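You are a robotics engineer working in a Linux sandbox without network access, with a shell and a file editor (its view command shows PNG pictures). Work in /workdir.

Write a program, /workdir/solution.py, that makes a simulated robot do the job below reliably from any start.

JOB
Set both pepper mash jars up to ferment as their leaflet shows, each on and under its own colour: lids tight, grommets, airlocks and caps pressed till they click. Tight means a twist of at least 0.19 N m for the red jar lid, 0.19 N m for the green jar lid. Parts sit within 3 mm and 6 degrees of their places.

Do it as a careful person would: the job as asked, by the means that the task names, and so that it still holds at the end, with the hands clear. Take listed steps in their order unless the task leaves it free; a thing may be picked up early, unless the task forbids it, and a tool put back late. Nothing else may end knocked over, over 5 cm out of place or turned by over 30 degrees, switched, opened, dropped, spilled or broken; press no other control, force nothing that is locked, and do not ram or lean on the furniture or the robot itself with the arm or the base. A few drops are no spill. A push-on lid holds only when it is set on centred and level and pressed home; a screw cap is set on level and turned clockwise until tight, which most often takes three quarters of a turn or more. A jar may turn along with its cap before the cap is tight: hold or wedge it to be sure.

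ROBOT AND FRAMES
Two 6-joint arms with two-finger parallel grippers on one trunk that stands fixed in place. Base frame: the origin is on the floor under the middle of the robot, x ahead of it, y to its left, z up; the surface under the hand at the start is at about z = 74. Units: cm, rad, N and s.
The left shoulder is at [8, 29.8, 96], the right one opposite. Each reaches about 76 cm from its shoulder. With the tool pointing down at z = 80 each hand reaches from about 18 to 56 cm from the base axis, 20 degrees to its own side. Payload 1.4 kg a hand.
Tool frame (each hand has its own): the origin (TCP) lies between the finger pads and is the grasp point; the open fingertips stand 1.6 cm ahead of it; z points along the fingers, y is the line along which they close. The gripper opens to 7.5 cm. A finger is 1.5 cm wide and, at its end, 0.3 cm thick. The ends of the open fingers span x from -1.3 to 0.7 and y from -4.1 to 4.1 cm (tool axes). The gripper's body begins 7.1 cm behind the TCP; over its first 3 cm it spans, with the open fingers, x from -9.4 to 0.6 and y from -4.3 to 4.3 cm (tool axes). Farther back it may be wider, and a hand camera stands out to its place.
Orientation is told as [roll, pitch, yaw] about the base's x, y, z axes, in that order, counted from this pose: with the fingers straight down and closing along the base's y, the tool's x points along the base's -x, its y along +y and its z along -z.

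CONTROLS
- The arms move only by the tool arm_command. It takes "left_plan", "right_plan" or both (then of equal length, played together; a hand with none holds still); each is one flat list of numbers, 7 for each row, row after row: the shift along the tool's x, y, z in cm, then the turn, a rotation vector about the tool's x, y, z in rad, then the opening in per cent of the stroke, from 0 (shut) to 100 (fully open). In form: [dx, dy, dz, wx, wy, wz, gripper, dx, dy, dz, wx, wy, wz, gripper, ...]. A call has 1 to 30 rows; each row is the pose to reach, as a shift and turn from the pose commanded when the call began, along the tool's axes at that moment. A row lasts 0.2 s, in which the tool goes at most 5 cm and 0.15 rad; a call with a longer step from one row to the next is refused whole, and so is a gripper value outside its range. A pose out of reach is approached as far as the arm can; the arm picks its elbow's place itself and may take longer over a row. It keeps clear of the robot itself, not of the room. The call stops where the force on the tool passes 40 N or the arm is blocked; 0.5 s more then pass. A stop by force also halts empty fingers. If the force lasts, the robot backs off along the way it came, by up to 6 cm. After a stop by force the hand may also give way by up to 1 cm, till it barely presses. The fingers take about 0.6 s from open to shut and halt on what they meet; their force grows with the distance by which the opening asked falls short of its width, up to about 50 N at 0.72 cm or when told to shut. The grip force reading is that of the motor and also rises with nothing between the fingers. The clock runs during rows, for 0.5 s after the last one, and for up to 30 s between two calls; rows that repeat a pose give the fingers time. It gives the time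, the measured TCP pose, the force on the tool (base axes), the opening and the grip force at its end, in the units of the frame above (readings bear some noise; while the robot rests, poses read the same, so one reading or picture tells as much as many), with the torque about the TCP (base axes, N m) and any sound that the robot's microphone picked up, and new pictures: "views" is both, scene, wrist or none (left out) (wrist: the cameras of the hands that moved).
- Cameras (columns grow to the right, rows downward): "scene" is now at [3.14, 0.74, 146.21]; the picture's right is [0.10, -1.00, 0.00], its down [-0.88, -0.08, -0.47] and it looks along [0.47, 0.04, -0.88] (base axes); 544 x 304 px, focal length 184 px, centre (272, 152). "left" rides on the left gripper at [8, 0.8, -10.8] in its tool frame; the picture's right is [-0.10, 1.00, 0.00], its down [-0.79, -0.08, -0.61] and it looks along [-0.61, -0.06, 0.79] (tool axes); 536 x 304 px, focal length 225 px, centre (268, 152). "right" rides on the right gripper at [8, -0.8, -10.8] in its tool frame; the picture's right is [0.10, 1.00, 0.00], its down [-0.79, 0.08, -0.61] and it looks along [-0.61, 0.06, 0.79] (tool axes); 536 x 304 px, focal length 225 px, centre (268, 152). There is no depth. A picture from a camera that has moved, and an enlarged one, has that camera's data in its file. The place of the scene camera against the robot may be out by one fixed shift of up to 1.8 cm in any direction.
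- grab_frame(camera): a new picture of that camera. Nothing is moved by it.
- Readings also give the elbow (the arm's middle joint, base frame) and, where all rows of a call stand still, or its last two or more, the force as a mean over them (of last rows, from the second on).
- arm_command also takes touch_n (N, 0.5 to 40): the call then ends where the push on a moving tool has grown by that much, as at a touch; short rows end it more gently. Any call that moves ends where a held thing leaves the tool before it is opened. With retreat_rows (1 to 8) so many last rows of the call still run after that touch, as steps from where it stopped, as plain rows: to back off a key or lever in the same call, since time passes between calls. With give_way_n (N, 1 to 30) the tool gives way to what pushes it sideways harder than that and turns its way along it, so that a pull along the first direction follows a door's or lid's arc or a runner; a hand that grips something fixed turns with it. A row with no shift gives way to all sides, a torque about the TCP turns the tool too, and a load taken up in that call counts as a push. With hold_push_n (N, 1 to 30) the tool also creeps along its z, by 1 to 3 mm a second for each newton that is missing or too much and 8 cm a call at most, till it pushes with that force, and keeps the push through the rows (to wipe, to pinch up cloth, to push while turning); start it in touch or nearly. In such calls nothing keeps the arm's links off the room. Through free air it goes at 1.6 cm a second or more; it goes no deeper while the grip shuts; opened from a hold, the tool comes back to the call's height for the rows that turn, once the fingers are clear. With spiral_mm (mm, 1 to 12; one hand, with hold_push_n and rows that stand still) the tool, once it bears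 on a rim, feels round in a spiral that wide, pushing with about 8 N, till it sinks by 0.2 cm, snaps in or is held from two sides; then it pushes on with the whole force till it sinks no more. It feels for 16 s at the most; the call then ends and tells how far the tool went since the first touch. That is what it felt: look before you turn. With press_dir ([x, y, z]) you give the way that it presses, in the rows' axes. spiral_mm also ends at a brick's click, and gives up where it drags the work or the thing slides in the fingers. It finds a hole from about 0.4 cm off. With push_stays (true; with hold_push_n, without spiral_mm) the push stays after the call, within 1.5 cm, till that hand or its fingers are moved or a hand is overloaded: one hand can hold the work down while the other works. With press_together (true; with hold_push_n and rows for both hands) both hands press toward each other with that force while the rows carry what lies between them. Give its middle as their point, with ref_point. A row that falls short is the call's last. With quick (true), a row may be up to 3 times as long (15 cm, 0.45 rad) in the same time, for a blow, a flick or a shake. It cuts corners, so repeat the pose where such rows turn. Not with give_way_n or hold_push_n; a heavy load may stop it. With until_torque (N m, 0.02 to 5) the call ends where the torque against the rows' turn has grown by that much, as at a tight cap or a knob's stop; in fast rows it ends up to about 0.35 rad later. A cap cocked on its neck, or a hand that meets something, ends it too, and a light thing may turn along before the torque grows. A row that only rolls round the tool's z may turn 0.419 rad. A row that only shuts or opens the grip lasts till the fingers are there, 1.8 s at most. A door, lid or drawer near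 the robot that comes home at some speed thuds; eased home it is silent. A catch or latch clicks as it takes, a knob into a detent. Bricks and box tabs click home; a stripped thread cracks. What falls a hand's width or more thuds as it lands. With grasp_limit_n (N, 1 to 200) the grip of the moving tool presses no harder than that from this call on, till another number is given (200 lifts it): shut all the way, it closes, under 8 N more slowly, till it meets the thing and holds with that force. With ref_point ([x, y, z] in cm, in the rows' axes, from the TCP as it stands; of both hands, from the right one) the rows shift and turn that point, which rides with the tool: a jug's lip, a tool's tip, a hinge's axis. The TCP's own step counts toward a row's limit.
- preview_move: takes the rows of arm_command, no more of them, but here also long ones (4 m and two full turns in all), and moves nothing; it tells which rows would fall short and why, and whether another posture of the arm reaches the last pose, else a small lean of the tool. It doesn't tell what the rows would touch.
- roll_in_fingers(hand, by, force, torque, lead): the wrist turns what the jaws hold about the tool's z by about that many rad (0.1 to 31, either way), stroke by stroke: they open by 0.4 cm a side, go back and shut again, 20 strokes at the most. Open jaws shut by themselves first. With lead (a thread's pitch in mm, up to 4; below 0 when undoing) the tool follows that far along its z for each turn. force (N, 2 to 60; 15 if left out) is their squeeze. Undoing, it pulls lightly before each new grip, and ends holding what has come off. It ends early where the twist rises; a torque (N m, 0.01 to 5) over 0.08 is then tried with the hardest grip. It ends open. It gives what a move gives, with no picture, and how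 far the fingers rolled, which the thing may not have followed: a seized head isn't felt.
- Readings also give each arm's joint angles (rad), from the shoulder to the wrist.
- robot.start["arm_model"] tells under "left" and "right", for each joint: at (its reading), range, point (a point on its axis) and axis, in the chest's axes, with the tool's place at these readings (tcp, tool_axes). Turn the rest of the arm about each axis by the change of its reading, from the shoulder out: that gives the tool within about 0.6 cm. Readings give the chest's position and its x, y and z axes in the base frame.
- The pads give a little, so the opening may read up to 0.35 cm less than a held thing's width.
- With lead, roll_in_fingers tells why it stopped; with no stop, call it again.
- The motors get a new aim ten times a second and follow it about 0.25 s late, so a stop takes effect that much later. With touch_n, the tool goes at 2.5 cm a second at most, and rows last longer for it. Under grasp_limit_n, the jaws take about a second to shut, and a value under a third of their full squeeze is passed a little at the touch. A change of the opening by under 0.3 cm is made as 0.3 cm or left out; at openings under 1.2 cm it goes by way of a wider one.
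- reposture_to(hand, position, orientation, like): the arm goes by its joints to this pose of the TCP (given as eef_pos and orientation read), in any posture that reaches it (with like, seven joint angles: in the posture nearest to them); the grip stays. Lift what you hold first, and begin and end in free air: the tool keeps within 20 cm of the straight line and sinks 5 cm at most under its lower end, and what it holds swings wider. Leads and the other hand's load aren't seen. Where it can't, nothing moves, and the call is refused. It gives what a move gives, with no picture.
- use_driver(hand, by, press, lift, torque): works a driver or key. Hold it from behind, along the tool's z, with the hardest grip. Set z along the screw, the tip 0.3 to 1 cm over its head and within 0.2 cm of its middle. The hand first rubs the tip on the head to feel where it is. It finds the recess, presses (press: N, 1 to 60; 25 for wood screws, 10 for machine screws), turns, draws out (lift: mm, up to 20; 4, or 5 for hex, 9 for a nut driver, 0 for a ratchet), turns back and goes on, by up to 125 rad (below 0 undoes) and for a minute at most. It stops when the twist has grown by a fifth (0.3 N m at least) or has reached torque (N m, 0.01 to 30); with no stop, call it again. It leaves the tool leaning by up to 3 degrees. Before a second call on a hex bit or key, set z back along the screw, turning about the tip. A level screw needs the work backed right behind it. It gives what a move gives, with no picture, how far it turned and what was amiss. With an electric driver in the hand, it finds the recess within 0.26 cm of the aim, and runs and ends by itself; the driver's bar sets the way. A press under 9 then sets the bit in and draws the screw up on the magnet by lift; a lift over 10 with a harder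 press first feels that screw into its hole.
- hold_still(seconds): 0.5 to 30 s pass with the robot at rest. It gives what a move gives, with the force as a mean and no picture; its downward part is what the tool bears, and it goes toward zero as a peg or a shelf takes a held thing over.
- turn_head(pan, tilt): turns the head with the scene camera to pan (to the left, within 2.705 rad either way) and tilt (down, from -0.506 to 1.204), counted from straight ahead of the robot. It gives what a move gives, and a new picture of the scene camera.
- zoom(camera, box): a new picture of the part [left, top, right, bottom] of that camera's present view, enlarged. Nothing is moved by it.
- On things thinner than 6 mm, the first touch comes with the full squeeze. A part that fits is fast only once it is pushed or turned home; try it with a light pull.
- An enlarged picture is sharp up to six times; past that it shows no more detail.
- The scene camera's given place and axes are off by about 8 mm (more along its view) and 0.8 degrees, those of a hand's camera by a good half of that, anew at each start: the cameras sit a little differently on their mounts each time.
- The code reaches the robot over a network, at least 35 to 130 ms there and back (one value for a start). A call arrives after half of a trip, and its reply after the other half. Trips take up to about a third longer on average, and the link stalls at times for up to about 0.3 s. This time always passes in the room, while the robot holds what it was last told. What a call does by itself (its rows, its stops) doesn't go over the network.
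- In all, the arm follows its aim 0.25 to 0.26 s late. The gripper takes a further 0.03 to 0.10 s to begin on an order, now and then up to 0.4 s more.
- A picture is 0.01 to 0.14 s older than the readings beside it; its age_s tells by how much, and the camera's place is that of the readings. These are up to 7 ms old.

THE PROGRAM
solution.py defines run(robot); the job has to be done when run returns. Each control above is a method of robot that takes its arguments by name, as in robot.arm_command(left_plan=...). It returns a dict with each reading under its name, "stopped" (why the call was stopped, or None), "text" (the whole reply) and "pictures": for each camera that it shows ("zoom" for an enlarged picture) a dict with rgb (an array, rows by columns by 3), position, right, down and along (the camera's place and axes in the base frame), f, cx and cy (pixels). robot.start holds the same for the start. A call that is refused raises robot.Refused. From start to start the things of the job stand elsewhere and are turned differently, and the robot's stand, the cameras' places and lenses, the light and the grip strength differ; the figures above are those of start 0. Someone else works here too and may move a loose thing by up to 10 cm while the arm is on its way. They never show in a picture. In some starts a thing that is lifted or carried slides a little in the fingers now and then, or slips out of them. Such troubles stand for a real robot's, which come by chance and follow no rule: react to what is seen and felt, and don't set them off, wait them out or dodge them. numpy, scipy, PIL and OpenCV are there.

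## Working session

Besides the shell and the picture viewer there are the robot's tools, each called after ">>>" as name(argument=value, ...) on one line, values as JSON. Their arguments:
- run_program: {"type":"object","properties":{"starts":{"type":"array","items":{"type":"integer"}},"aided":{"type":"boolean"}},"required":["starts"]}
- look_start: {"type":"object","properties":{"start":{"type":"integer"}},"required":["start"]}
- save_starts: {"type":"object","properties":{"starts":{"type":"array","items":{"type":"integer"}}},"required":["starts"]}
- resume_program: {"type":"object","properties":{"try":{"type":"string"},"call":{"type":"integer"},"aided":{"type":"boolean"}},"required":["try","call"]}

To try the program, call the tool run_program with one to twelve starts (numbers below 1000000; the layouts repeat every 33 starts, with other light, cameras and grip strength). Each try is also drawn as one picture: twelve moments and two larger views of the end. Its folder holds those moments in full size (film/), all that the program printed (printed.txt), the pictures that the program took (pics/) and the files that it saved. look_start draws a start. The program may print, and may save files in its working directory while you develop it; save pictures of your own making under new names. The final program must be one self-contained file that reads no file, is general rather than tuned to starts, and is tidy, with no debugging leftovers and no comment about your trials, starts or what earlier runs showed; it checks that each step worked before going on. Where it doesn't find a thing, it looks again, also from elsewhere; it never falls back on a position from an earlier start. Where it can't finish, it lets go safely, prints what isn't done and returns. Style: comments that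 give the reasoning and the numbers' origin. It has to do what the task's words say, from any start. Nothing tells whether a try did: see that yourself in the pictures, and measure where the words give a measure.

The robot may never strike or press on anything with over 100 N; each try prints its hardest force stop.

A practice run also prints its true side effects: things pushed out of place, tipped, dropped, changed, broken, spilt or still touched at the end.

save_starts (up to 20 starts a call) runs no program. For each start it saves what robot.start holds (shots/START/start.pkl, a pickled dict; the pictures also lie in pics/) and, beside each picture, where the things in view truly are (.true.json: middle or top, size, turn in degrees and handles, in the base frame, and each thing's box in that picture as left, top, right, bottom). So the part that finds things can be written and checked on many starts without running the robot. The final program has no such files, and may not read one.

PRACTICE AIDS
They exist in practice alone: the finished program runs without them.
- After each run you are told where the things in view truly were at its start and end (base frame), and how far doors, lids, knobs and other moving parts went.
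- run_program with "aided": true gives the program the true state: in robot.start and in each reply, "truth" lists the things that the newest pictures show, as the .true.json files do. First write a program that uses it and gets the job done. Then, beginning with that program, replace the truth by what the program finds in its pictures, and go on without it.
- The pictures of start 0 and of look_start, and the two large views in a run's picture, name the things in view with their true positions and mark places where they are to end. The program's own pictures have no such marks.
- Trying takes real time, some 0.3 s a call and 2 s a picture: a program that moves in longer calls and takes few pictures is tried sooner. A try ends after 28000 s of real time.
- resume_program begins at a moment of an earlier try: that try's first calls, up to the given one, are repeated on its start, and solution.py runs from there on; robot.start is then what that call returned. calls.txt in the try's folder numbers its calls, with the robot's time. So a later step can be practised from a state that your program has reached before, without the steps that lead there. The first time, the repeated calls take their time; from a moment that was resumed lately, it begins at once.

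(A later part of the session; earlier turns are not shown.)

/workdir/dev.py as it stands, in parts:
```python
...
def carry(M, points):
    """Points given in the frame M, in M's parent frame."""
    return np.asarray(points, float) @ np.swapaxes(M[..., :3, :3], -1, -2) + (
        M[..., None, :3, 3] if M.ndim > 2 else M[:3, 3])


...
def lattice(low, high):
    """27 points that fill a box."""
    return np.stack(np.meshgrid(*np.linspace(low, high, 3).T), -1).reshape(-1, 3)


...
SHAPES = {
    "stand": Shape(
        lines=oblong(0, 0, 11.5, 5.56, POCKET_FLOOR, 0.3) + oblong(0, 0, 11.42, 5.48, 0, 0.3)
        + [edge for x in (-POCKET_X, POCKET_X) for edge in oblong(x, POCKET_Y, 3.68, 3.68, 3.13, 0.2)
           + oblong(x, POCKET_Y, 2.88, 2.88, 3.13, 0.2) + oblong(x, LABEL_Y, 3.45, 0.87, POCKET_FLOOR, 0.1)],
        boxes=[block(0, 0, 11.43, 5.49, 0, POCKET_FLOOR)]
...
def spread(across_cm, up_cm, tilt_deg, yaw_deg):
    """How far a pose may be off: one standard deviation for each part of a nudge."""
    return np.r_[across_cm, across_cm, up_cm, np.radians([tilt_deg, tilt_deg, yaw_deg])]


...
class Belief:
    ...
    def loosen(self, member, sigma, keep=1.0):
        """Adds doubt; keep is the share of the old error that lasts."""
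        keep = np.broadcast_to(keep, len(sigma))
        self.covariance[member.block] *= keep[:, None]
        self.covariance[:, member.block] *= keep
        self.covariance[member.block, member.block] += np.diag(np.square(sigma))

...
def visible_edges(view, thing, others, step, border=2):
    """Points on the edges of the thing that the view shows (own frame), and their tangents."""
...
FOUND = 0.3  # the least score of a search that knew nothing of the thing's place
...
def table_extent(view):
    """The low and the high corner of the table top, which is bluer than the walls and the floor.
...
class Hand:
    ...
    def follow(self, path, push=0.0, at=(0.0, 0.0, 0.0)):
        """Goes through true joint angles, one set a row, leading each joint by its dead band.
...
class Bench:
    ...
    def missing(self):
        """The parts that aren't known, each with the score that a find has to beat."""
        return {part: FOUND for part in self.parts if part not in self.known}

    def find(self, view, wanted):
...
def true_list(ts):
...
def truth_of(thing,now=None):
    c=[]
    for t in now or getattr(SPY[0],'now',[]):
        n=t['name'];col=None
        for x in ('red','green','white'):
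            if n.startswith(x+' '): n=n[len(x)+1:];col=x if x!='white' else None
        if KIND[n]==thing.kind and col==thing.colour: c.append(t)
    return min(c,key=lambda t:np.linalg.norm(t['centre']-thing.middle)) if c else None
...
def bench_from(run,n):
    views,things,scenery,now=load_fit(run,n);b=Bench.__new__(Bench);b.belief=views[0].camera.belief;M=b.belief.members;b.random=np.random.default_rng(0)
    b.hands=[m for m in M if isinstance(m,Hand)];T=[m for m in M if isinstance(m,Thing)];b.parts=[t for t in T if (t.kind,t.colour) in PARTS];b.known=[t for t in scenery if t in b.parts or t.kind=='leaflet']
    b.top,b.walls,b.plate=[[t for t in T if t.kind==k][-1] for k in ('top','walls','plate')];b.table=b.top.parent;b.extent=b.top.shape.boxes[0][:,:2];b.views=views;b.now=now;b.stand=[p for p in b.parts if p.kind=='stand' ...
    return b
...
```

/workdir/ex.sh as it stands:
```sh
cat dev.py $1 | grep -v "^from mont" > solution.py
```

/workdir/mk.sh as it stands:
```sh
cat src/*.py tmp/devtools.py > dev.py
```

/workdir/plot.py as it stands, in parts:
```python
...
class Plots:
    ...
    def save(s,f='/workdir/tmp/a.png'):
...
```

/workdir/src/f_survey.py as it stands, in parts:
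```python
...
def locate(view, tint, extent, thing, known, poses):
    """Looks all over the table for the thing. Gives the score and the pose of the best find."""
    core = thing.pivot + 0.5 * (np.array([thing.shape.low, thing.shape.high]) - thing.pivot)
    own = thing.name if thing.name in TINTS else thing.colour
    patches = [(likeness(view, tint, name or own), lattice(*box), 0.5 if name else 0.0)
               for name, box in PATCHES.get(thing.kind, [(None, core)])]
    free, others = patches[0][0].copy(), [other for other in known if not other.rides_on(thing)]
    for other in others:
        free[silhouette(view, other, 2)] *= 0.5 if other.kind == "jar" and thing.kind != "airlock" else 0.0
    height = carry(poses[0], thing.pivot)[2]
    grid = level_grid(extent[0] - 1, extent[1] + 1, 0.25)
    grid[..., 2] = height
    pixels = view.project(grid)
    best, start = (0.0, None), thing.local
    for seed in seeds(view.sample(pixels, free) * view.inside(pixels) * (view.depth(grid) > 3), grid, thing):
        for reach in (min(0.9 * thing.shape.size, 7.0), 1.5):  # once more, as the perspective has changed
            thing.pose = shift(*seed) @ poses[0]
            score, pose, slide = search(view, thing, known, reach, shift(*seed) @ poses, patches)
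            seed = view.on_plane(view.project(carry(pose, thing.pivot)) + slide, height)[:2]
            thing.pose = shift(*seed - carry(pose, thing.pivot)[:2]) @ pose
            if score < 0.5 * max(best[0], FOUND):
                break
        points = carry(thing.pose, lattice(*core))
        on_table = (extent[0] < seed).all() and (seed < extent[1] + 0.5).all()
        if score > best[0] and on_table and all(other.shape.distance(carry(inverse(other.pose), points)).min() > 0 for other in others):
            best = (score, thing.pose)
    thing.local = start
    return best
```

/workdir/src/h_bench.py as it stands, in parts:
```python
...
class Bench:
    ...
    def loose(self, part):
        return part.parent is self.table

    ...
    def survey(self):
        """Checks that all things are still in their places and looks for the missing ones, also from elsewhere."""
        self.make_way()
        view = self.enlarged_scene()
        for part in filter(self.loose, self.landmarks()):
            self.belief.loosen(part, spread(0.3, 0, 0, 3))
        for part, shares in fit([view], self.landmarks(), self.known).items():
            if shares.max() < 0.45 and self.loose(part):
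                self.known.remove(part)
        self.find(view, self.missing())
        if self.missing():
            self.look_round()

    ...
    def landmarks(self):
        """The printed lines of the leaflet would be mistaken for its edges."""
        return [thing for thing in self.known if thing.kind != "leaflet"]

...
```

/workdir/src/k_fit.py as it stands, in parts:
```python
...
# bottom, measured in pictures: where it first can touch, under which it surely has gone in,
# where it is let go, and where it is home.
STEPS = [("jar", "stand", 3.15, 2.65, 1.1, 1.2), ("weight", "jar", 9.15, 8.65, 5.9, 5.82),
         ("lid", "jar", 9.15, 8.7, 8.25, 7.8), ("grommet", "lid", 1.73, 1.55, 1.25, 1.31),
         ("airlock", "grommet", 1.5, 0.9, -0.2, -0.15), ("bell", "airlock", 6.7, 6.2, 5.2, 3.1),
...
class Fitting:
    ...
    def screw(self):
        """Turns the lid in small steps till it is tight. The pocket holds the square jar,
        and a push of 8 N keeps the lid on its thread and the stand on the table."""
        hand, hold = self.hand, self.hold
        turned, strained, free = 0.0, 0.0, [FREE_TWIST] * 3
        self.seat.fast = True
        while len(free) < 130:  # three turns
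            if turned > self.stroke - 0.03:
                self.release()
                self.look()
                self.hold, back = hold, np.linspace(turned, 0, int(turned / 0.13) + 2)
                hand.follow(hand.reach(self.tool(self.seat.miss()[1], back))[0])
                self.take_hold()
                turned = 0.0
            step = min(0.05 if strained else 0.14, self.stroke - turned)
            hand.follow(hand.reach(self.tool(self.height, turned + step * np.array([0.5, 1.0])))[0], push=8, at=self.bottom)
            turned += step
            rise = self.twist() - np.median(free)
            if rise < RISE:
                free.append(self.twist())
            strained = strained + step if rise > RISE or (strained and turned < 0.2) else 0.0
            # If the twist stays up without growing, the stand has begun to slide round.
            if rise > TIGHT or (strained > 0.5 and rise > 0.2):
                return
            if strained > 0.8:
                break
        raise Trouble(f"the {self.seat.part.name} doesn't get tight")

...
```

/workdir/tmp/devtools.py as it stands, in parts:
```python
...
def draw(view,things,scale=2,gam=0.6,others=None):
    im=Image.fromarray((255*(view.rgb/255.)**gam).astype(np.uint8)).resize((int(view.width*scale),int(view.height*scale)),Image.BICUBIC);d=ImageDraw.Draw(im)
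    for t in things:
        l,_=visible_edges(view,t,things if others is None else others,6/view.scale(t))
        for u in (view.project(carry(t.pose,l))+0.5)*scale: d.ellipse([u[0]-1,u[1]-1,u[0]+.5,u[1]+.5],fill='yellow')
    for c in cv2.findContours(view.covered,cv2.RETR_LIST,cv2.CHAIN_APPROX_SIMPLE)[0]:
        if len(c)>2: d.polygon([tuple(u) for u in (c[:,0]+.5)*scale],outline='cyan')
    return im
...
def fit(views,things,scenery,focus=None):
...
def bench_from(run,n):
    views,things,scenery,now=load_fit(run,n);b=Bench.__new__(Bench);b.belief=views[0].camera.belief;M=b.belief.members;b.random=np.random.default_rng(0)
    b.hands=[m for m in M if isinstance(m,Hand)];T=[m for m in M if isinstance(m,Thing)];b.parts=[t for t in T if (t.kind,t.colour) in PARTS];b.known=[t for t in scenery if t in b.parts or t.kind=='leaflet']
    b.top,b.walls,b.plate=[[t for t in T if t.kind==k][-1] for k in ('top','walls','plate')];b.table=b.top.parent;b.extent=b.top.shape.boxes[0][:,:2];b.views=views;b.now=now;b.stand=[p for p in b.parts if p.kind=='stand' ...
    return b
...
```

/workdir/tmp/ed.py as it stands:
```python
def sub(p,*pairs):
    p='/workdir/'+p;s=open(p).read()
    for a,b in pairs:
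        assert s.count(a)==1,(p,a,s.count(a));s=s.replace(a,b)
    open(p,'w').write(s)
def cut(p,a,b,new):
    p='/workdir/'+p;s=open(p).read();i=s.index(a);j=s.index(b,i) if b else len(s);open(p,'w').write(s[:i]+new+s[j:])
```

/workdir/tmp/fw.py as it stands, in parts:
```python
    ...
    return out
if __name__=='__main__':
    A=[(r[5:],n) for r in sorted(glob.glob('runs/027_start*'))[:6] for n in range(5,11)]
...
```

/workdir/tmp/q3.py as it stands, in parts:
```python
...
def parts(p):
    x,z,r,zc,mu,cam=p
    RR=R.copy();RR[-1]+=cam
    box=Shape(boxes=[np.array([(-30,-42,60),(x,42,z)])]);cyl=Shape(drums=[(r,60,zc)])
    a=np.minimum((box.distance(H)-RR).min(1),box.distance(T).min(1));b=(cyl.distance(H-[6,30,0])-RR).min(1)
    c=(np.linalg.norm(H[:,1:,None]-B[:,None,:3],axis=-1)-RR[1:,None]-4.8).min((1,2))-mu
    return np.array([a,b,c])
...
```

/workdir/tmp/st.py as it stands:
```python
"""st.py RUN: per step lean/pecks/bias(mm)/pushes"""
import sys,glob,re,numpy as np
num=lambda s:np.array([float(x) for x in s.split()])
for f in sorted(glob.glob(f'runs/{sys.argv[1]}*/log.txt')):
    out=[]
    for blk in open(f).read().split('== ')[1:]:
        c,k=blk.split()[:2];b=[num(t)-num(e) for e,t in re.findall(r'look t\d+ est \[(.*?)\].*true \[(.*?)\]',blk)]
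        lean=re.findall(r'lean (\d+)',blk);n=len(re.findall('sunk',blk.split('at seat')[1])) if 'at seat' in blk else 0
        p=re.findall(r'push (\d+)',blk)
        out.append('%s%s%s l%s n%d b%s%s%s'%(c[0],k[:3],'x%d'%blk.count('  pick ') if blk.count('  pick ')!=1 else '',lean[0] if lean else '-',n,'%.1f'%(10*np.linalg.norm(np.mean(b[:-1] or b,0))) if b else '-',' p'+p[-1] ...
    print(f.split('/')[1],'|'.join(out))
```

View /workdir/tmp/a.png

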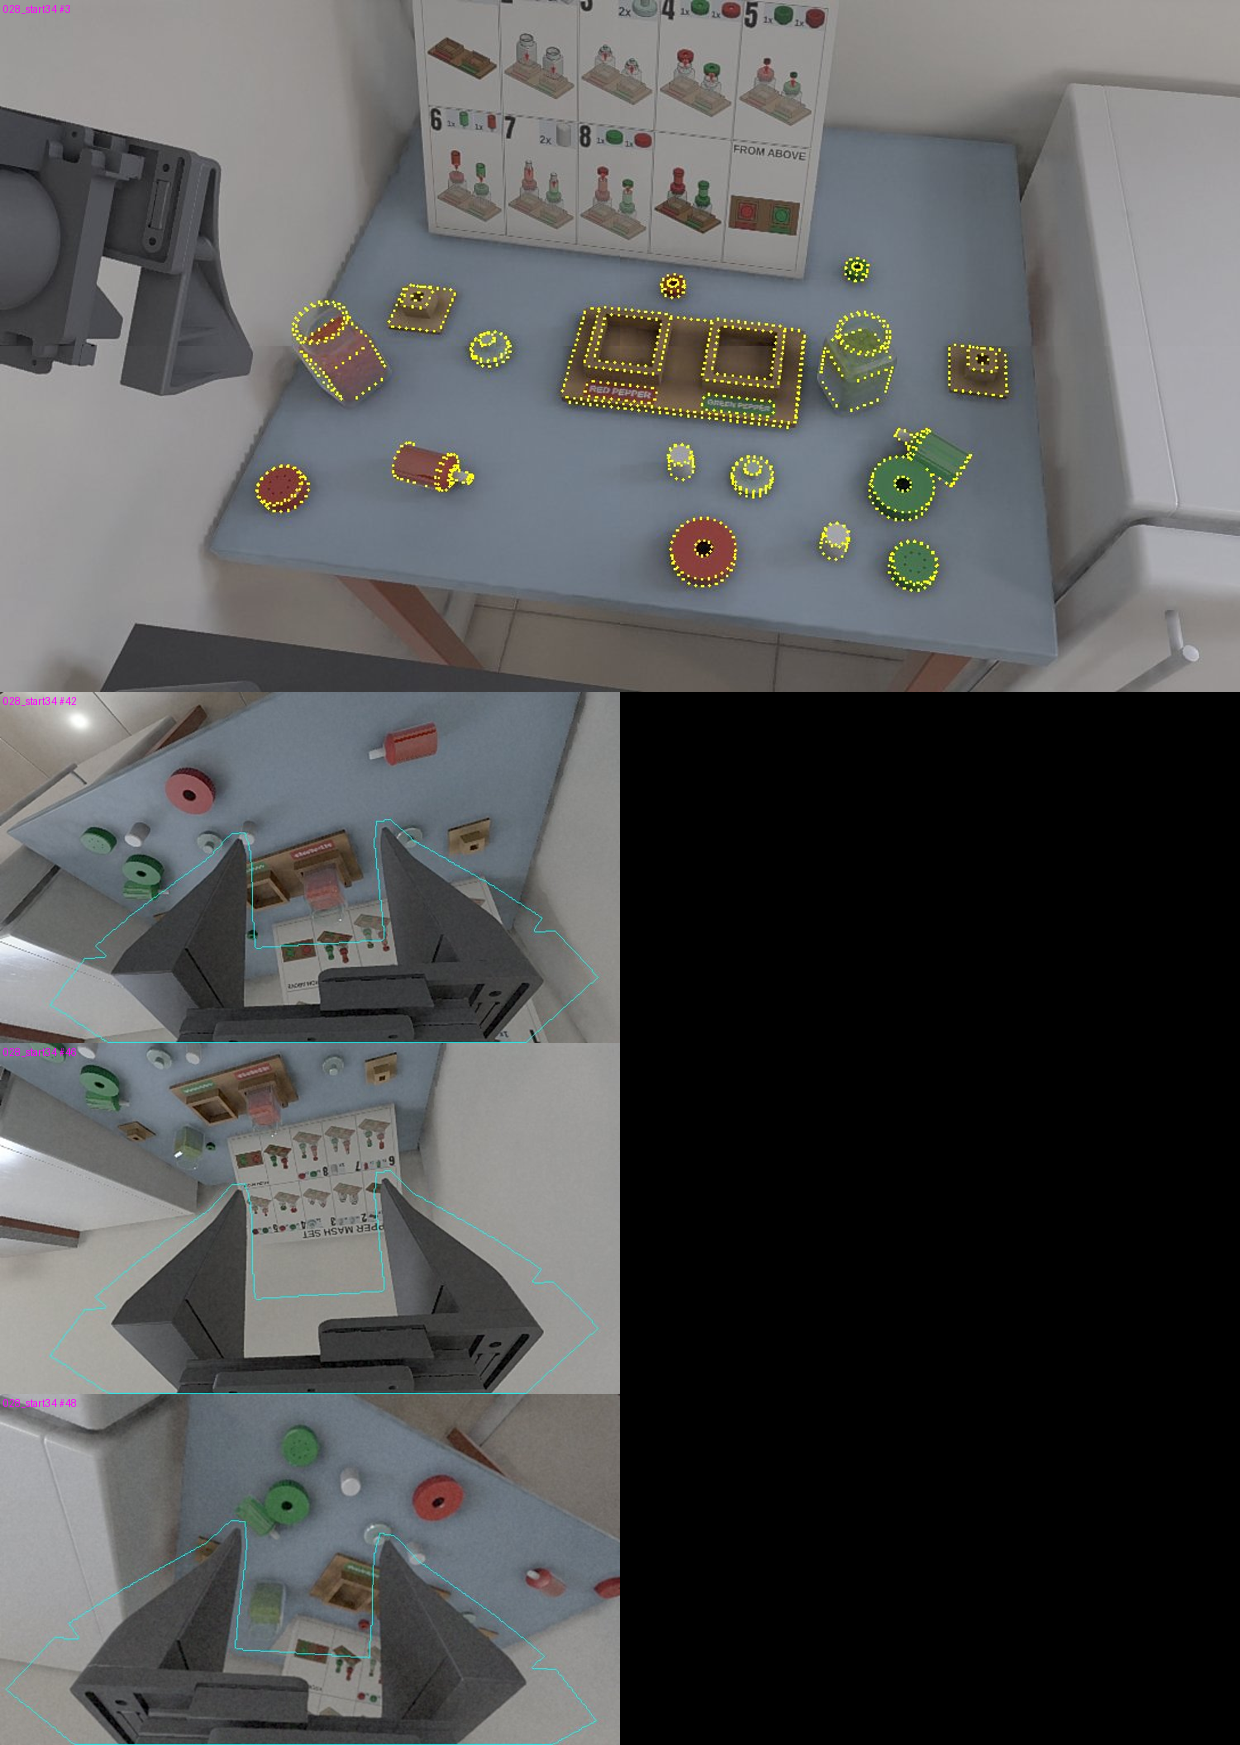

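```bash
cd /workdir && cat > tmp/sv.py <<'EOF'
"""offline survey test over all logged first scene pictures"""
import sys,glob,re
from dev import *
import dev
from multiprocessing import Pool
def job(run):
    try: b=bench_from(run,3)
    except Exception as e: return run,' no data',[]
    v=b.views[0];now=b.now or bench_from(run,4).now;b.camera=v.camera;b.known=[t for t in b.known if t.kind=='leaflet'];b.parts=[p for p in b.parts if p.kind!='leaflet']
    b.extent=table_extent(v);SC=b.missing();b.find(v,SC);T=true_list(now)
    off=np.median([p.middle-truth_of(p,now)['centre'] for p in b.known if p.kind!='leaflet' and truth_of(p,now)],0)*[1,1,0];o='';A=[]
    for p in b.parts:
        c=[P for k,col,P in T if k==p.kind and col==p.colour]
        if p not in b.known: o+=' MISSING %s(%d listed)'%(p.name,len(c));continue
        vis=len(visible_edges(v,p,b.known,.2)[0])/max(len(visible_edges(v,p,[],.2)[0]),1)
        if not c or p.kind=="rack": A.append((p.kind,SC[p],vis));continue
        e=min(np.linalg.norm((p.middle-carry(P,p.pivot)-off)[:2]) for P in c)
        if e>1.3: o+=' WRONG %s %.1f (%.2f vis %.2f)'%(p.name,e,SC[p],vis)
        else: A.append((p.kind,SC[p],vis))
    return run,o,A
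if __name__=='__main__':
    runs={}
    for r in sorted(glob.glob('runs/0[12]?_start*/ov/003.pkl')): r=r.split('/')[1];runs[int(r.split('start')[1])]=r
    runs=[r for s,r in sorted(runs.items()) if not sys.argv[1:] or str(s) in sys.argv[1:]]
    with Pool(2) as p: R=p.map(job,runs)
    for r,o,A in R:
        if o: print(r,o)
    A=sum((a for _,_,a in R),[]);print(len(R),'starts')
    for k in dict.fromkeys(a[0] for a in A): print(k,np.percentile([a[1] for a in A if a[0]==k],[0,10,50]),'vis',np.sort([a[2] for a in A if a[0]==k])[:3])
EOF
time ./py tmp/sv.py
```

```text
025_start2  WRONG red airlock 68.7 (0.46 vis 1.00)
016_start7  WRONG red grommet 25.9 (0.91 vis 0.26) WRONG red airlock 33.5 (0.46 vis 1.00)
028_start33  no data
028_start34  no data
028_start35  no data
028_start44  no data
23 starts
stand [0.37 0.77 0.82] vis [1. 1. 1.]
rack [0.72 0.8  0.84] vis [0.98 0.98 1.  ]
lid [0.57 0.87 0.91] vis [0.94 0.98 1.  ]
cap [0.68 0.83 0.87] vis [1. 1. 1.]
jar [0.45 0.48 0.57] vis [1. 1. 1.]
grommet [0.78 0.84 0.86] vis [1. 1. 1.]
airlock [0.4  0.45 0.53] vis [0.95 1.   1.  ]
weight [0.42 0.61 0.65] vis [0.94 1.   1.  ]
bell [0.67 0.68 0.73] vis [1. 1. 1.]
real	2m7.285s
user	3m43.238s
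sys	0m0.734s
```

```bash
cd /workdir && cat > tmp/x.py <<'EOF'
from ed import *
sub('tmp/devtools.py',("    b.top,b.walls,b.plate=[[t for t in T if t.kind==k][-1] for k in ('top','walls','plate')];","""    if not any(t.kind=='top' for t in T): b.table=b.parts[0].parent;b.views=views;b.now=now;b.stand=b.parts[0];b.known=[t for t in scenery];return b
    b.top,b.walls,b.plate=[[t for t in T if t.kind==k][-1] for k in ('top','walls','plate')];"""))
sub('tmp/sv.py',("    return run,o,A","    if o: draw(v,b.known,1).save('tmp/sv_%s.png'%run)\n    return run,o,A"))
sub('src/f_survey.py',('''        points = carry(thing.pose, lattice(*core))
''','''        # The few edges of a thing that is mostly hidden are easily met by chance.
        shown, whole = (len(visible_edges(view, thing, hiding, 0.2)[0]) for hiding in (known, []))
        score *= min(shown / (0.8 * whole + 1), 1.0)
        points = carry(thing.pose, lattice(*core))
'''))
EOF
./py tmp/x.py; sh mk.sh; ./py tmp/sv.py 2 7 33 34 35 44 | head -8; head -3 runs/025_start2/log.txt | cut -c1-150; ./py -c "
from PIL import Image
a=[Image.open('tmp/sv_%s.png'%r) for r in ('025_start2','016_start7')]
a=[i.resize((900,int(900*i.height/i.width))) for i in a];o=Image.new('RGB',(900,sum(i.height for i in a)));o.paste(a[0],(0,0));o.paste(a[1],(0,a[0].height));o.save('tmp/a.png')"
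```

```text
025_start2  WRONG red airlock 68.7 (0.46 vis 1.00)
016_start7  WRONG red airlock 33.5 (0.46 vis 1.00)
6 starts
stand [0.8  0.81 0.83] vis [1. 1. 1.]
rack [0.6  0.8  0.83] vis [0.9 1.  1. ]
lid [0.87 0.89 0.91] vis [0.96 1.   1.  ]
cap [0.83 0.84 0.87] vis [1. 1. 1.]
jar [0.43 0.44 0.57] vis [1. 1. 1.]
survey #4 t9 missing []
== red jar t30 call 15
  pick red jar [43.53 36.52 78.58] left [ 0.99 15.    0.    1.  ] #6
```

View /workdir/tmp/a.png

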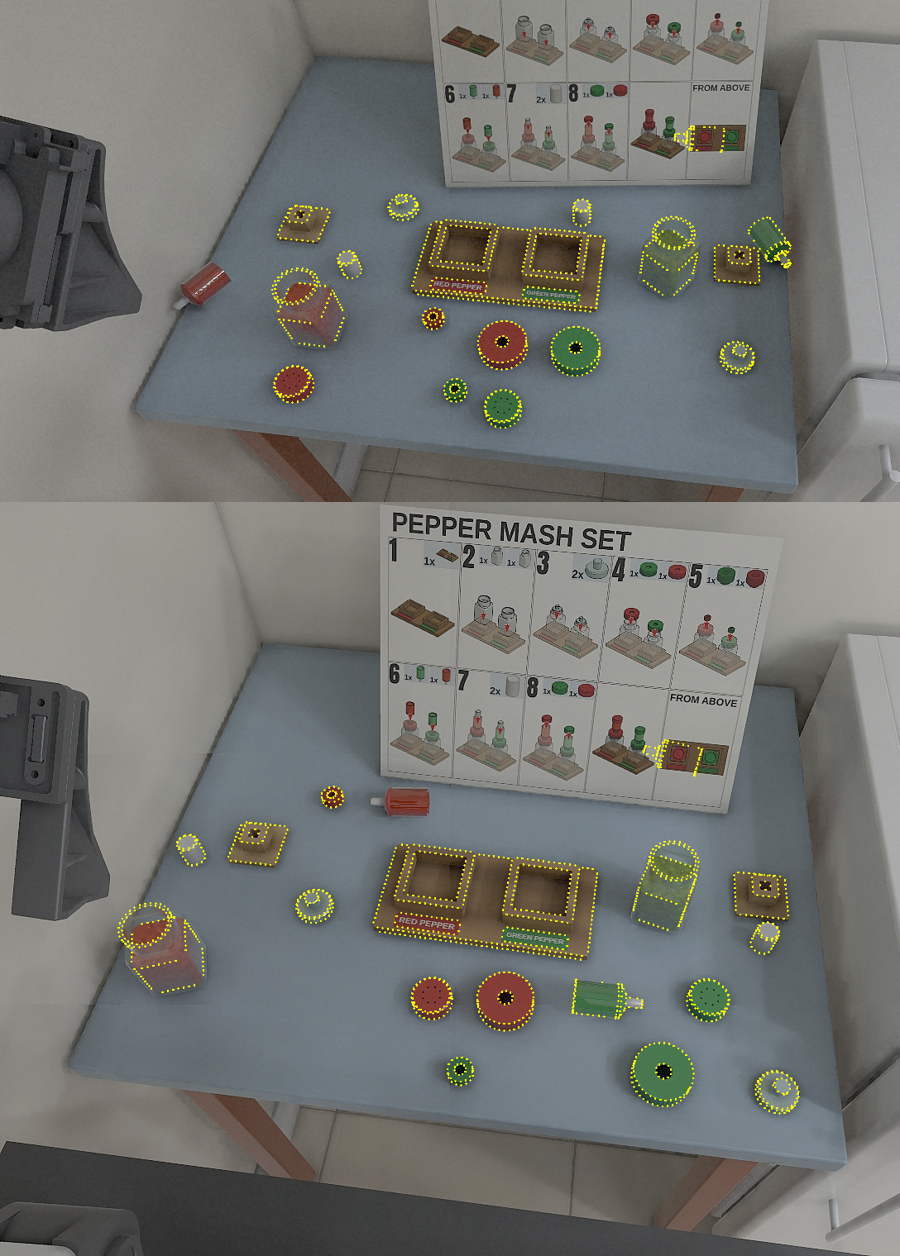

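```bash
cd /workdir && cat > tmp/x.py <<'EOF'
from ed import *
cut('src/h_bench.py','''        for part in filter(self.loose, self.landmarks()):''','''        if self.missing():''','''        for kinds in (("stand", "jar"), SHAPES):  # a tall thing that was moved may now hide a small one
            suspects = [part for part in self.parts if part.kind in kinds and self.loose(part)]
            for part in suspects:
                self.belief.loosen(part, spread(0.3, 0, 0, 3))
            for part, shares in fit([view], self.landmarks(), self.known).items():
                if part in suspects and shares.max() < 0.45:
                    self.known.remove(part)
            self.find(view, {part: FOUND for part in suspects if part not in self.known})
''')
EOF
./py tmp/x.py; python3 tmp/st.py 027 | cut -c1-200 | head -30; for f in runs/02[6-8]_start*/log.txt; do awk -v f=$f '/^== .* lid/{on=1;printf "| ";next} /^== /{on=0} on&&/at seat/{s=1} /pick /{s=0} on&&s&&/look/{l=$0} on&&s&&/sunk/{n++} /twist/&&n{printf "%d ",n;n=0}' $f; done; echo; awk '/^== .* lid/{on=1;next} /^== /{on=0} on' runs/027_start17/log.txt | grep -B1 sunk | cut -c1-130 | head -40
```

```text
027_start14 abel l- n0 b-|rjar l20 n1 b0.5|gjar l30 n2 b0.6|rwei l20 n2 b1.0|gweix2 l39 n2 b1.1|rlid l39 n1 b0.5|glid l30 n1 b0.3|rgro l20 n1 b0.3 p22|ggro l27 n2 b0.4 p22|rair l65 n1 b0.4 p22|gairx2 
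027_start15 rjar l30 n1 b0.4|gjar l40 n4 b1.0|rwei l30 n2 b0.2|gwei l46 n2 b1.4|rlid l29 n1 b0.1|glid l35 n7 b1.3|rgro l30 n1 b0.7 p22|ggro l45 n1 b0.5 p22|rair l75 n1 b0.6 p17|gairx4 l69 n1 b0.6 p22|
027_start16 rjar l34 n6 b1.6|gjar l45 n1 b1.4|rweix2 l49 n2 b0.6|gweix2 l44 n2 b1.1|rlid l35 n2 b0.2|glid l46 n1 b0.5|rgro l36 n1 b0.8 p22|ggro l46 n1 b0.5 p22|rairx2 l65 n1 b0.9 p22|gairx3 l65 n1 b0.
027_start17 rjar l55 n4 b8.1 !!|rjar l44 n4 b1.0|gjar l30 n3 b1.3|rwei l39 n2 b3.9|gwei l30 n2 b1.1|rlid l35 n12 b3.5 !!|rlid l34 n7 b2.6|glid l26 n1 b0.8|rgro l30 n1 b0.3 p22|ggro l36 n1 b0.3 p17|rai
027_start18 rjar l61 n1 b0.8|gjar l30 n1 b0.7|rwei l40 n2 b1.0|gwei l39 n2 b0.8|rlid l35 n1 b0.4|glid l35 n1 b0.4|rgro l25 n1 b1.1 p22|ggro l34 n1 b0.4 p17|rairx2 l69 n1 b0.9 p17|gairx3 l65 n1 b0.4 p2
027_start19 rjar l20 n3 b0.6|gjar l30 n1 b0.4|rwei l19 n2 b1.2|gwei l45 n2 b0.8|rlid l19 n1 b0.4|glid l19 n1 b0.4|rgro l11 n2 b0.4 p22|ggro l35 n1 b0.1 p22|rair l55 n1 b0.4 p22|gairx3 l70 n1 b0.5 p22|
027_start33 ared l- n0 b- !!|rjar l9 n1 b0.3|gjar l20 n1 b0.3|rwei l20 n2 b0.9|gwei l45 n2 b0.7|rlid l10 n1 b0.6|glid l20 n1 b0.5|rgro l- n0 b- !!|rgro l20 n1 b0.7 p22|ggro l35 n1 b0.4 p22|rairx2 l66 
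027_start34 rjar l44 n1 b0.3|gjar l30 n1 b0.4|rwei l19 n2 b1.0|gwei l25 n2 b0.3|rlid l20 n1 b0.3|glid l24 n1 b0.3|rgro l24 n1 b0.2 p22|ggro l- n0 b- !!|ggro l35 n1 b0.5 p22|rair l75 n1 b1.1 p22|gairx2
027_start35 abel l- n0 b-|rjar l20 n1 b0.5|gjar l40 n3 b0.5|rwei l30 n2 b0.5|gwei l30 n2 b0.2|rlid l20 n1 b0.3|glid l25 n1 b0.1|rgro l30 n1 b0.6 p22|ggro l30 n1 b0.4 p17|rairx2 l60 n1 b0.9 p22|gairx4 
027_start40 rjar l- n0 b- !!|rjar l9 n1 b0.6|gjar l30 n1 b0.7|rwei l20 n2 b0.2|gwei l29 n2 b0.9|rlid l24 n1 b0.8|glid l25 n1 b0.9|rgro l- n0 b- !!|rgro l26 n1 b0.7 p22|ggro l19 n1 b0.6 p22|rairx2 l65 
027_start44 rjar l35 n1 b0.8|gjar l45 n1 b1.8|rwei l35 n2 b0.7|gwei l52 n2 b0.3|rlid l34 n1 b0.3|glid l45 n1 b0.2|rgro l35 n1 b0.6 p22|ggro l44 n1 b0.2 p27|rairx2 l69 n1 b0.9 p17|gairx2 l70 n1 b0.5 p2
027_start9 rjar l40 n1 b1.4|gjar l- n0 b- !!|gjar l35 n1 b1.0|rwei l44 n2 b0.6|gwei l30 n2 b1.5|rlid l44 n1 b0.4|glid l40 n4 b1.3|rgro l40 n1 b0.4 p22|ggro l44 n1 b0.6 p22|rairx2 l50 n1 b0.4 p17|gairx
| 1 | 1 | 1 | 1 | 5 | 1 | 1 | 1 | 1 | 1 | 1 | 1 | 1 | 1 | 1 | 7 | 2 | 1 | | 19 | 1 | 1 | 1 | 1 | 1 | 1 | 1 | 1 | 1 | 1 | 1 | 1 | 1 | 1 | 1 | 1 | 4 | 1 | | 1 | 1 | 1 | 1 | 1 | 1 | 1 
  look t436 est [ 0.12 -0.02] z 9.73 tilt 0.9 | true [0.5 0. ] z 9.60 tilt 1/0 yaw 121 174 #87 met 0.87 0.35
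  sunk(aim 0, 2) False t439 est [ 0.16 -0.  ] z 9.22 tilt 0.7  
--
  look t443 est [ 0.07 -0.04] z 9.45 tilt 1.1 | true [0.4 0. ] z 9.30 tilt 2/0 yaw 121 174 #89 met 0.75 0.40
  sunk(aim 0, 2) False t446 est [0.01 0.12] z 9.11 tilt 0.8  
--
  look t455 est [ 0.29 -0.04] z 10.02 tilt 1.1 | true [0.6 0. ] z 9.90 tilt 1/0 yaw 121 174 #92 met 0.90 0.39
  sunk(aim 0, 2) False t458 est [0.24 0.07] z 9.18 tilt 0.5  
--
  look t461 est [-0.03  0.04] z 9.80 tilt 1.5 | true [0.3 0.1] z 9.60 tilt 1/0 yaw 120 174 #94 met 0.80 0.37
  sunk(aim 0, 2) False t464 est [-0.09  0.12] z 9.09 tilt 1.2  
--
  look t468 est [ 0.01 -0.19] z 9.44 tilt 1.3 | true [ 0.3 -0.2] z 9.30 tilt 1/0 yaw 120 174 #96 met 0.87 0.37
  sunk(aim 0, 1) False t470 est [-0.08 -0.08] z 9.34 tilt 1.0  
--
  look t474 est [0.23 0.05] z 9.90 tilt 1.2 | true [0.6 0.1] z 9.80 tilt 1/0 yaw 120 174 #98 met 0.90 0.40
  sunk(aim 0, 2) False t477 est [0.22 0.06] z 9.23 tilt 0.9  
--
  look t480 est [-0.12 -0.11] z 9.74 tilt 0.9 | true [ 0.2 -0.1] z 9.60 tilt 1/0 yaw 120 174 #100 met 0.80 0.38
  sunk(aim 0, 2) False t483 est [-0.24 -0.03] z 9.07 tilt 0.7  
--
  look t487 est [ 0.21 -0.18] z 9.56 tilt 0.7 | true [ 0.6 -0.1] z 9.50 tilt 1/0 yaw 120 174 #102 met 0.87 0.33
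  sunk(aim 0, 2) False t490 est [ 0.34 -0.09] z 9.22 tilt 0.3  
--
  look t500 est [-0.    0.18] z 9.72 tilt 0.9 | true [0.3 0.2] z 9.60 tilt 1/0 yaw 120 174 #105 met 0.83 0.41
  sunk(aim 0, 2) False t503 est [-0.03  0.26] z 9.25 tilt 0.8  
--
  look t508 est [-0.11 -0.19] z 9.47 tilt 1.1 | true [ 0.3 -0.1] z 9.30 tilt 1/0 yaw 120 174 #108 met 0.81 0.44
  sunk(aim 0, 1) False t510 est [-0.13 -0.14] z 9.25 tilt 0.9  
--
  look t513 est [ 0.37 -0.  ] z 9.68 tilt 0.9 | true [0.7 0. ] z 9.60 tilt 1/0 yaw 120 174 #110 met 0.84 0.40
  sunk(aim 0, 2) False t516 est [0.4  0.01] z 9.30 tilt 0.8  
TROUBLE the red lid has slid in the fingers #111 call 527 ['bring', 'take_aim', 'look', 'see', 'see']
  sunk(aim 0, 1) False t527 est [-19.02 -21.75] z -1.00 tilt 0.2  
--
  look t567 est [ 0.11 -0.06] z 9.72 tilt 0.6 | true [0.4 0. ] z 9.60 tilt 1/0 yaw 150 174 #121 met 0.91 0.38
  sunk(aim 0, 3) False t571 est [ 0.1  -0.01] z 9.14 tilt 0.2  
--
  look t575 est [ 0.06 -0.09] z 9.64 tilt 1.4 | true [ 0.4 -0.1] z 9.50 tilt 1/0 yaw 150 174 #123 met 0.88 0.39
  sunk(aim 0, 2) False t578 est [0.03 0.06] z 9.17 tilt 0.9  
```

```bash
cd /workdir && cat > tmp/x.py <<'EOF'
from ed import *
sub('src/k_fit.py',('("lid", "jar", 9.15, 8.7, 8.25, 7.8)','("lid", "jar", 9.15, 8.8, 8.6, 7.8)'),
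('''        self.seat.fast = True
        while len(free)''','''        self.seat.fast = True
        hand.follow(np.tile(hand.angles, (4, 1)), push=np.array([1.5, 3, 4.5, 6]), at=self.bottom)  # a jolt would shift the weight
        while len(free)'''),
('# where it is let go, and where it is home.','# to which it is lowered, and where it is home.'))
EOF
./py tmp/x.py; sh mk.sh; sh ex.sh tmp/e9.py; ./py mock.py 2 | tail -1
```

```text
sim 902 s, 289 pictures, real 65 s
```

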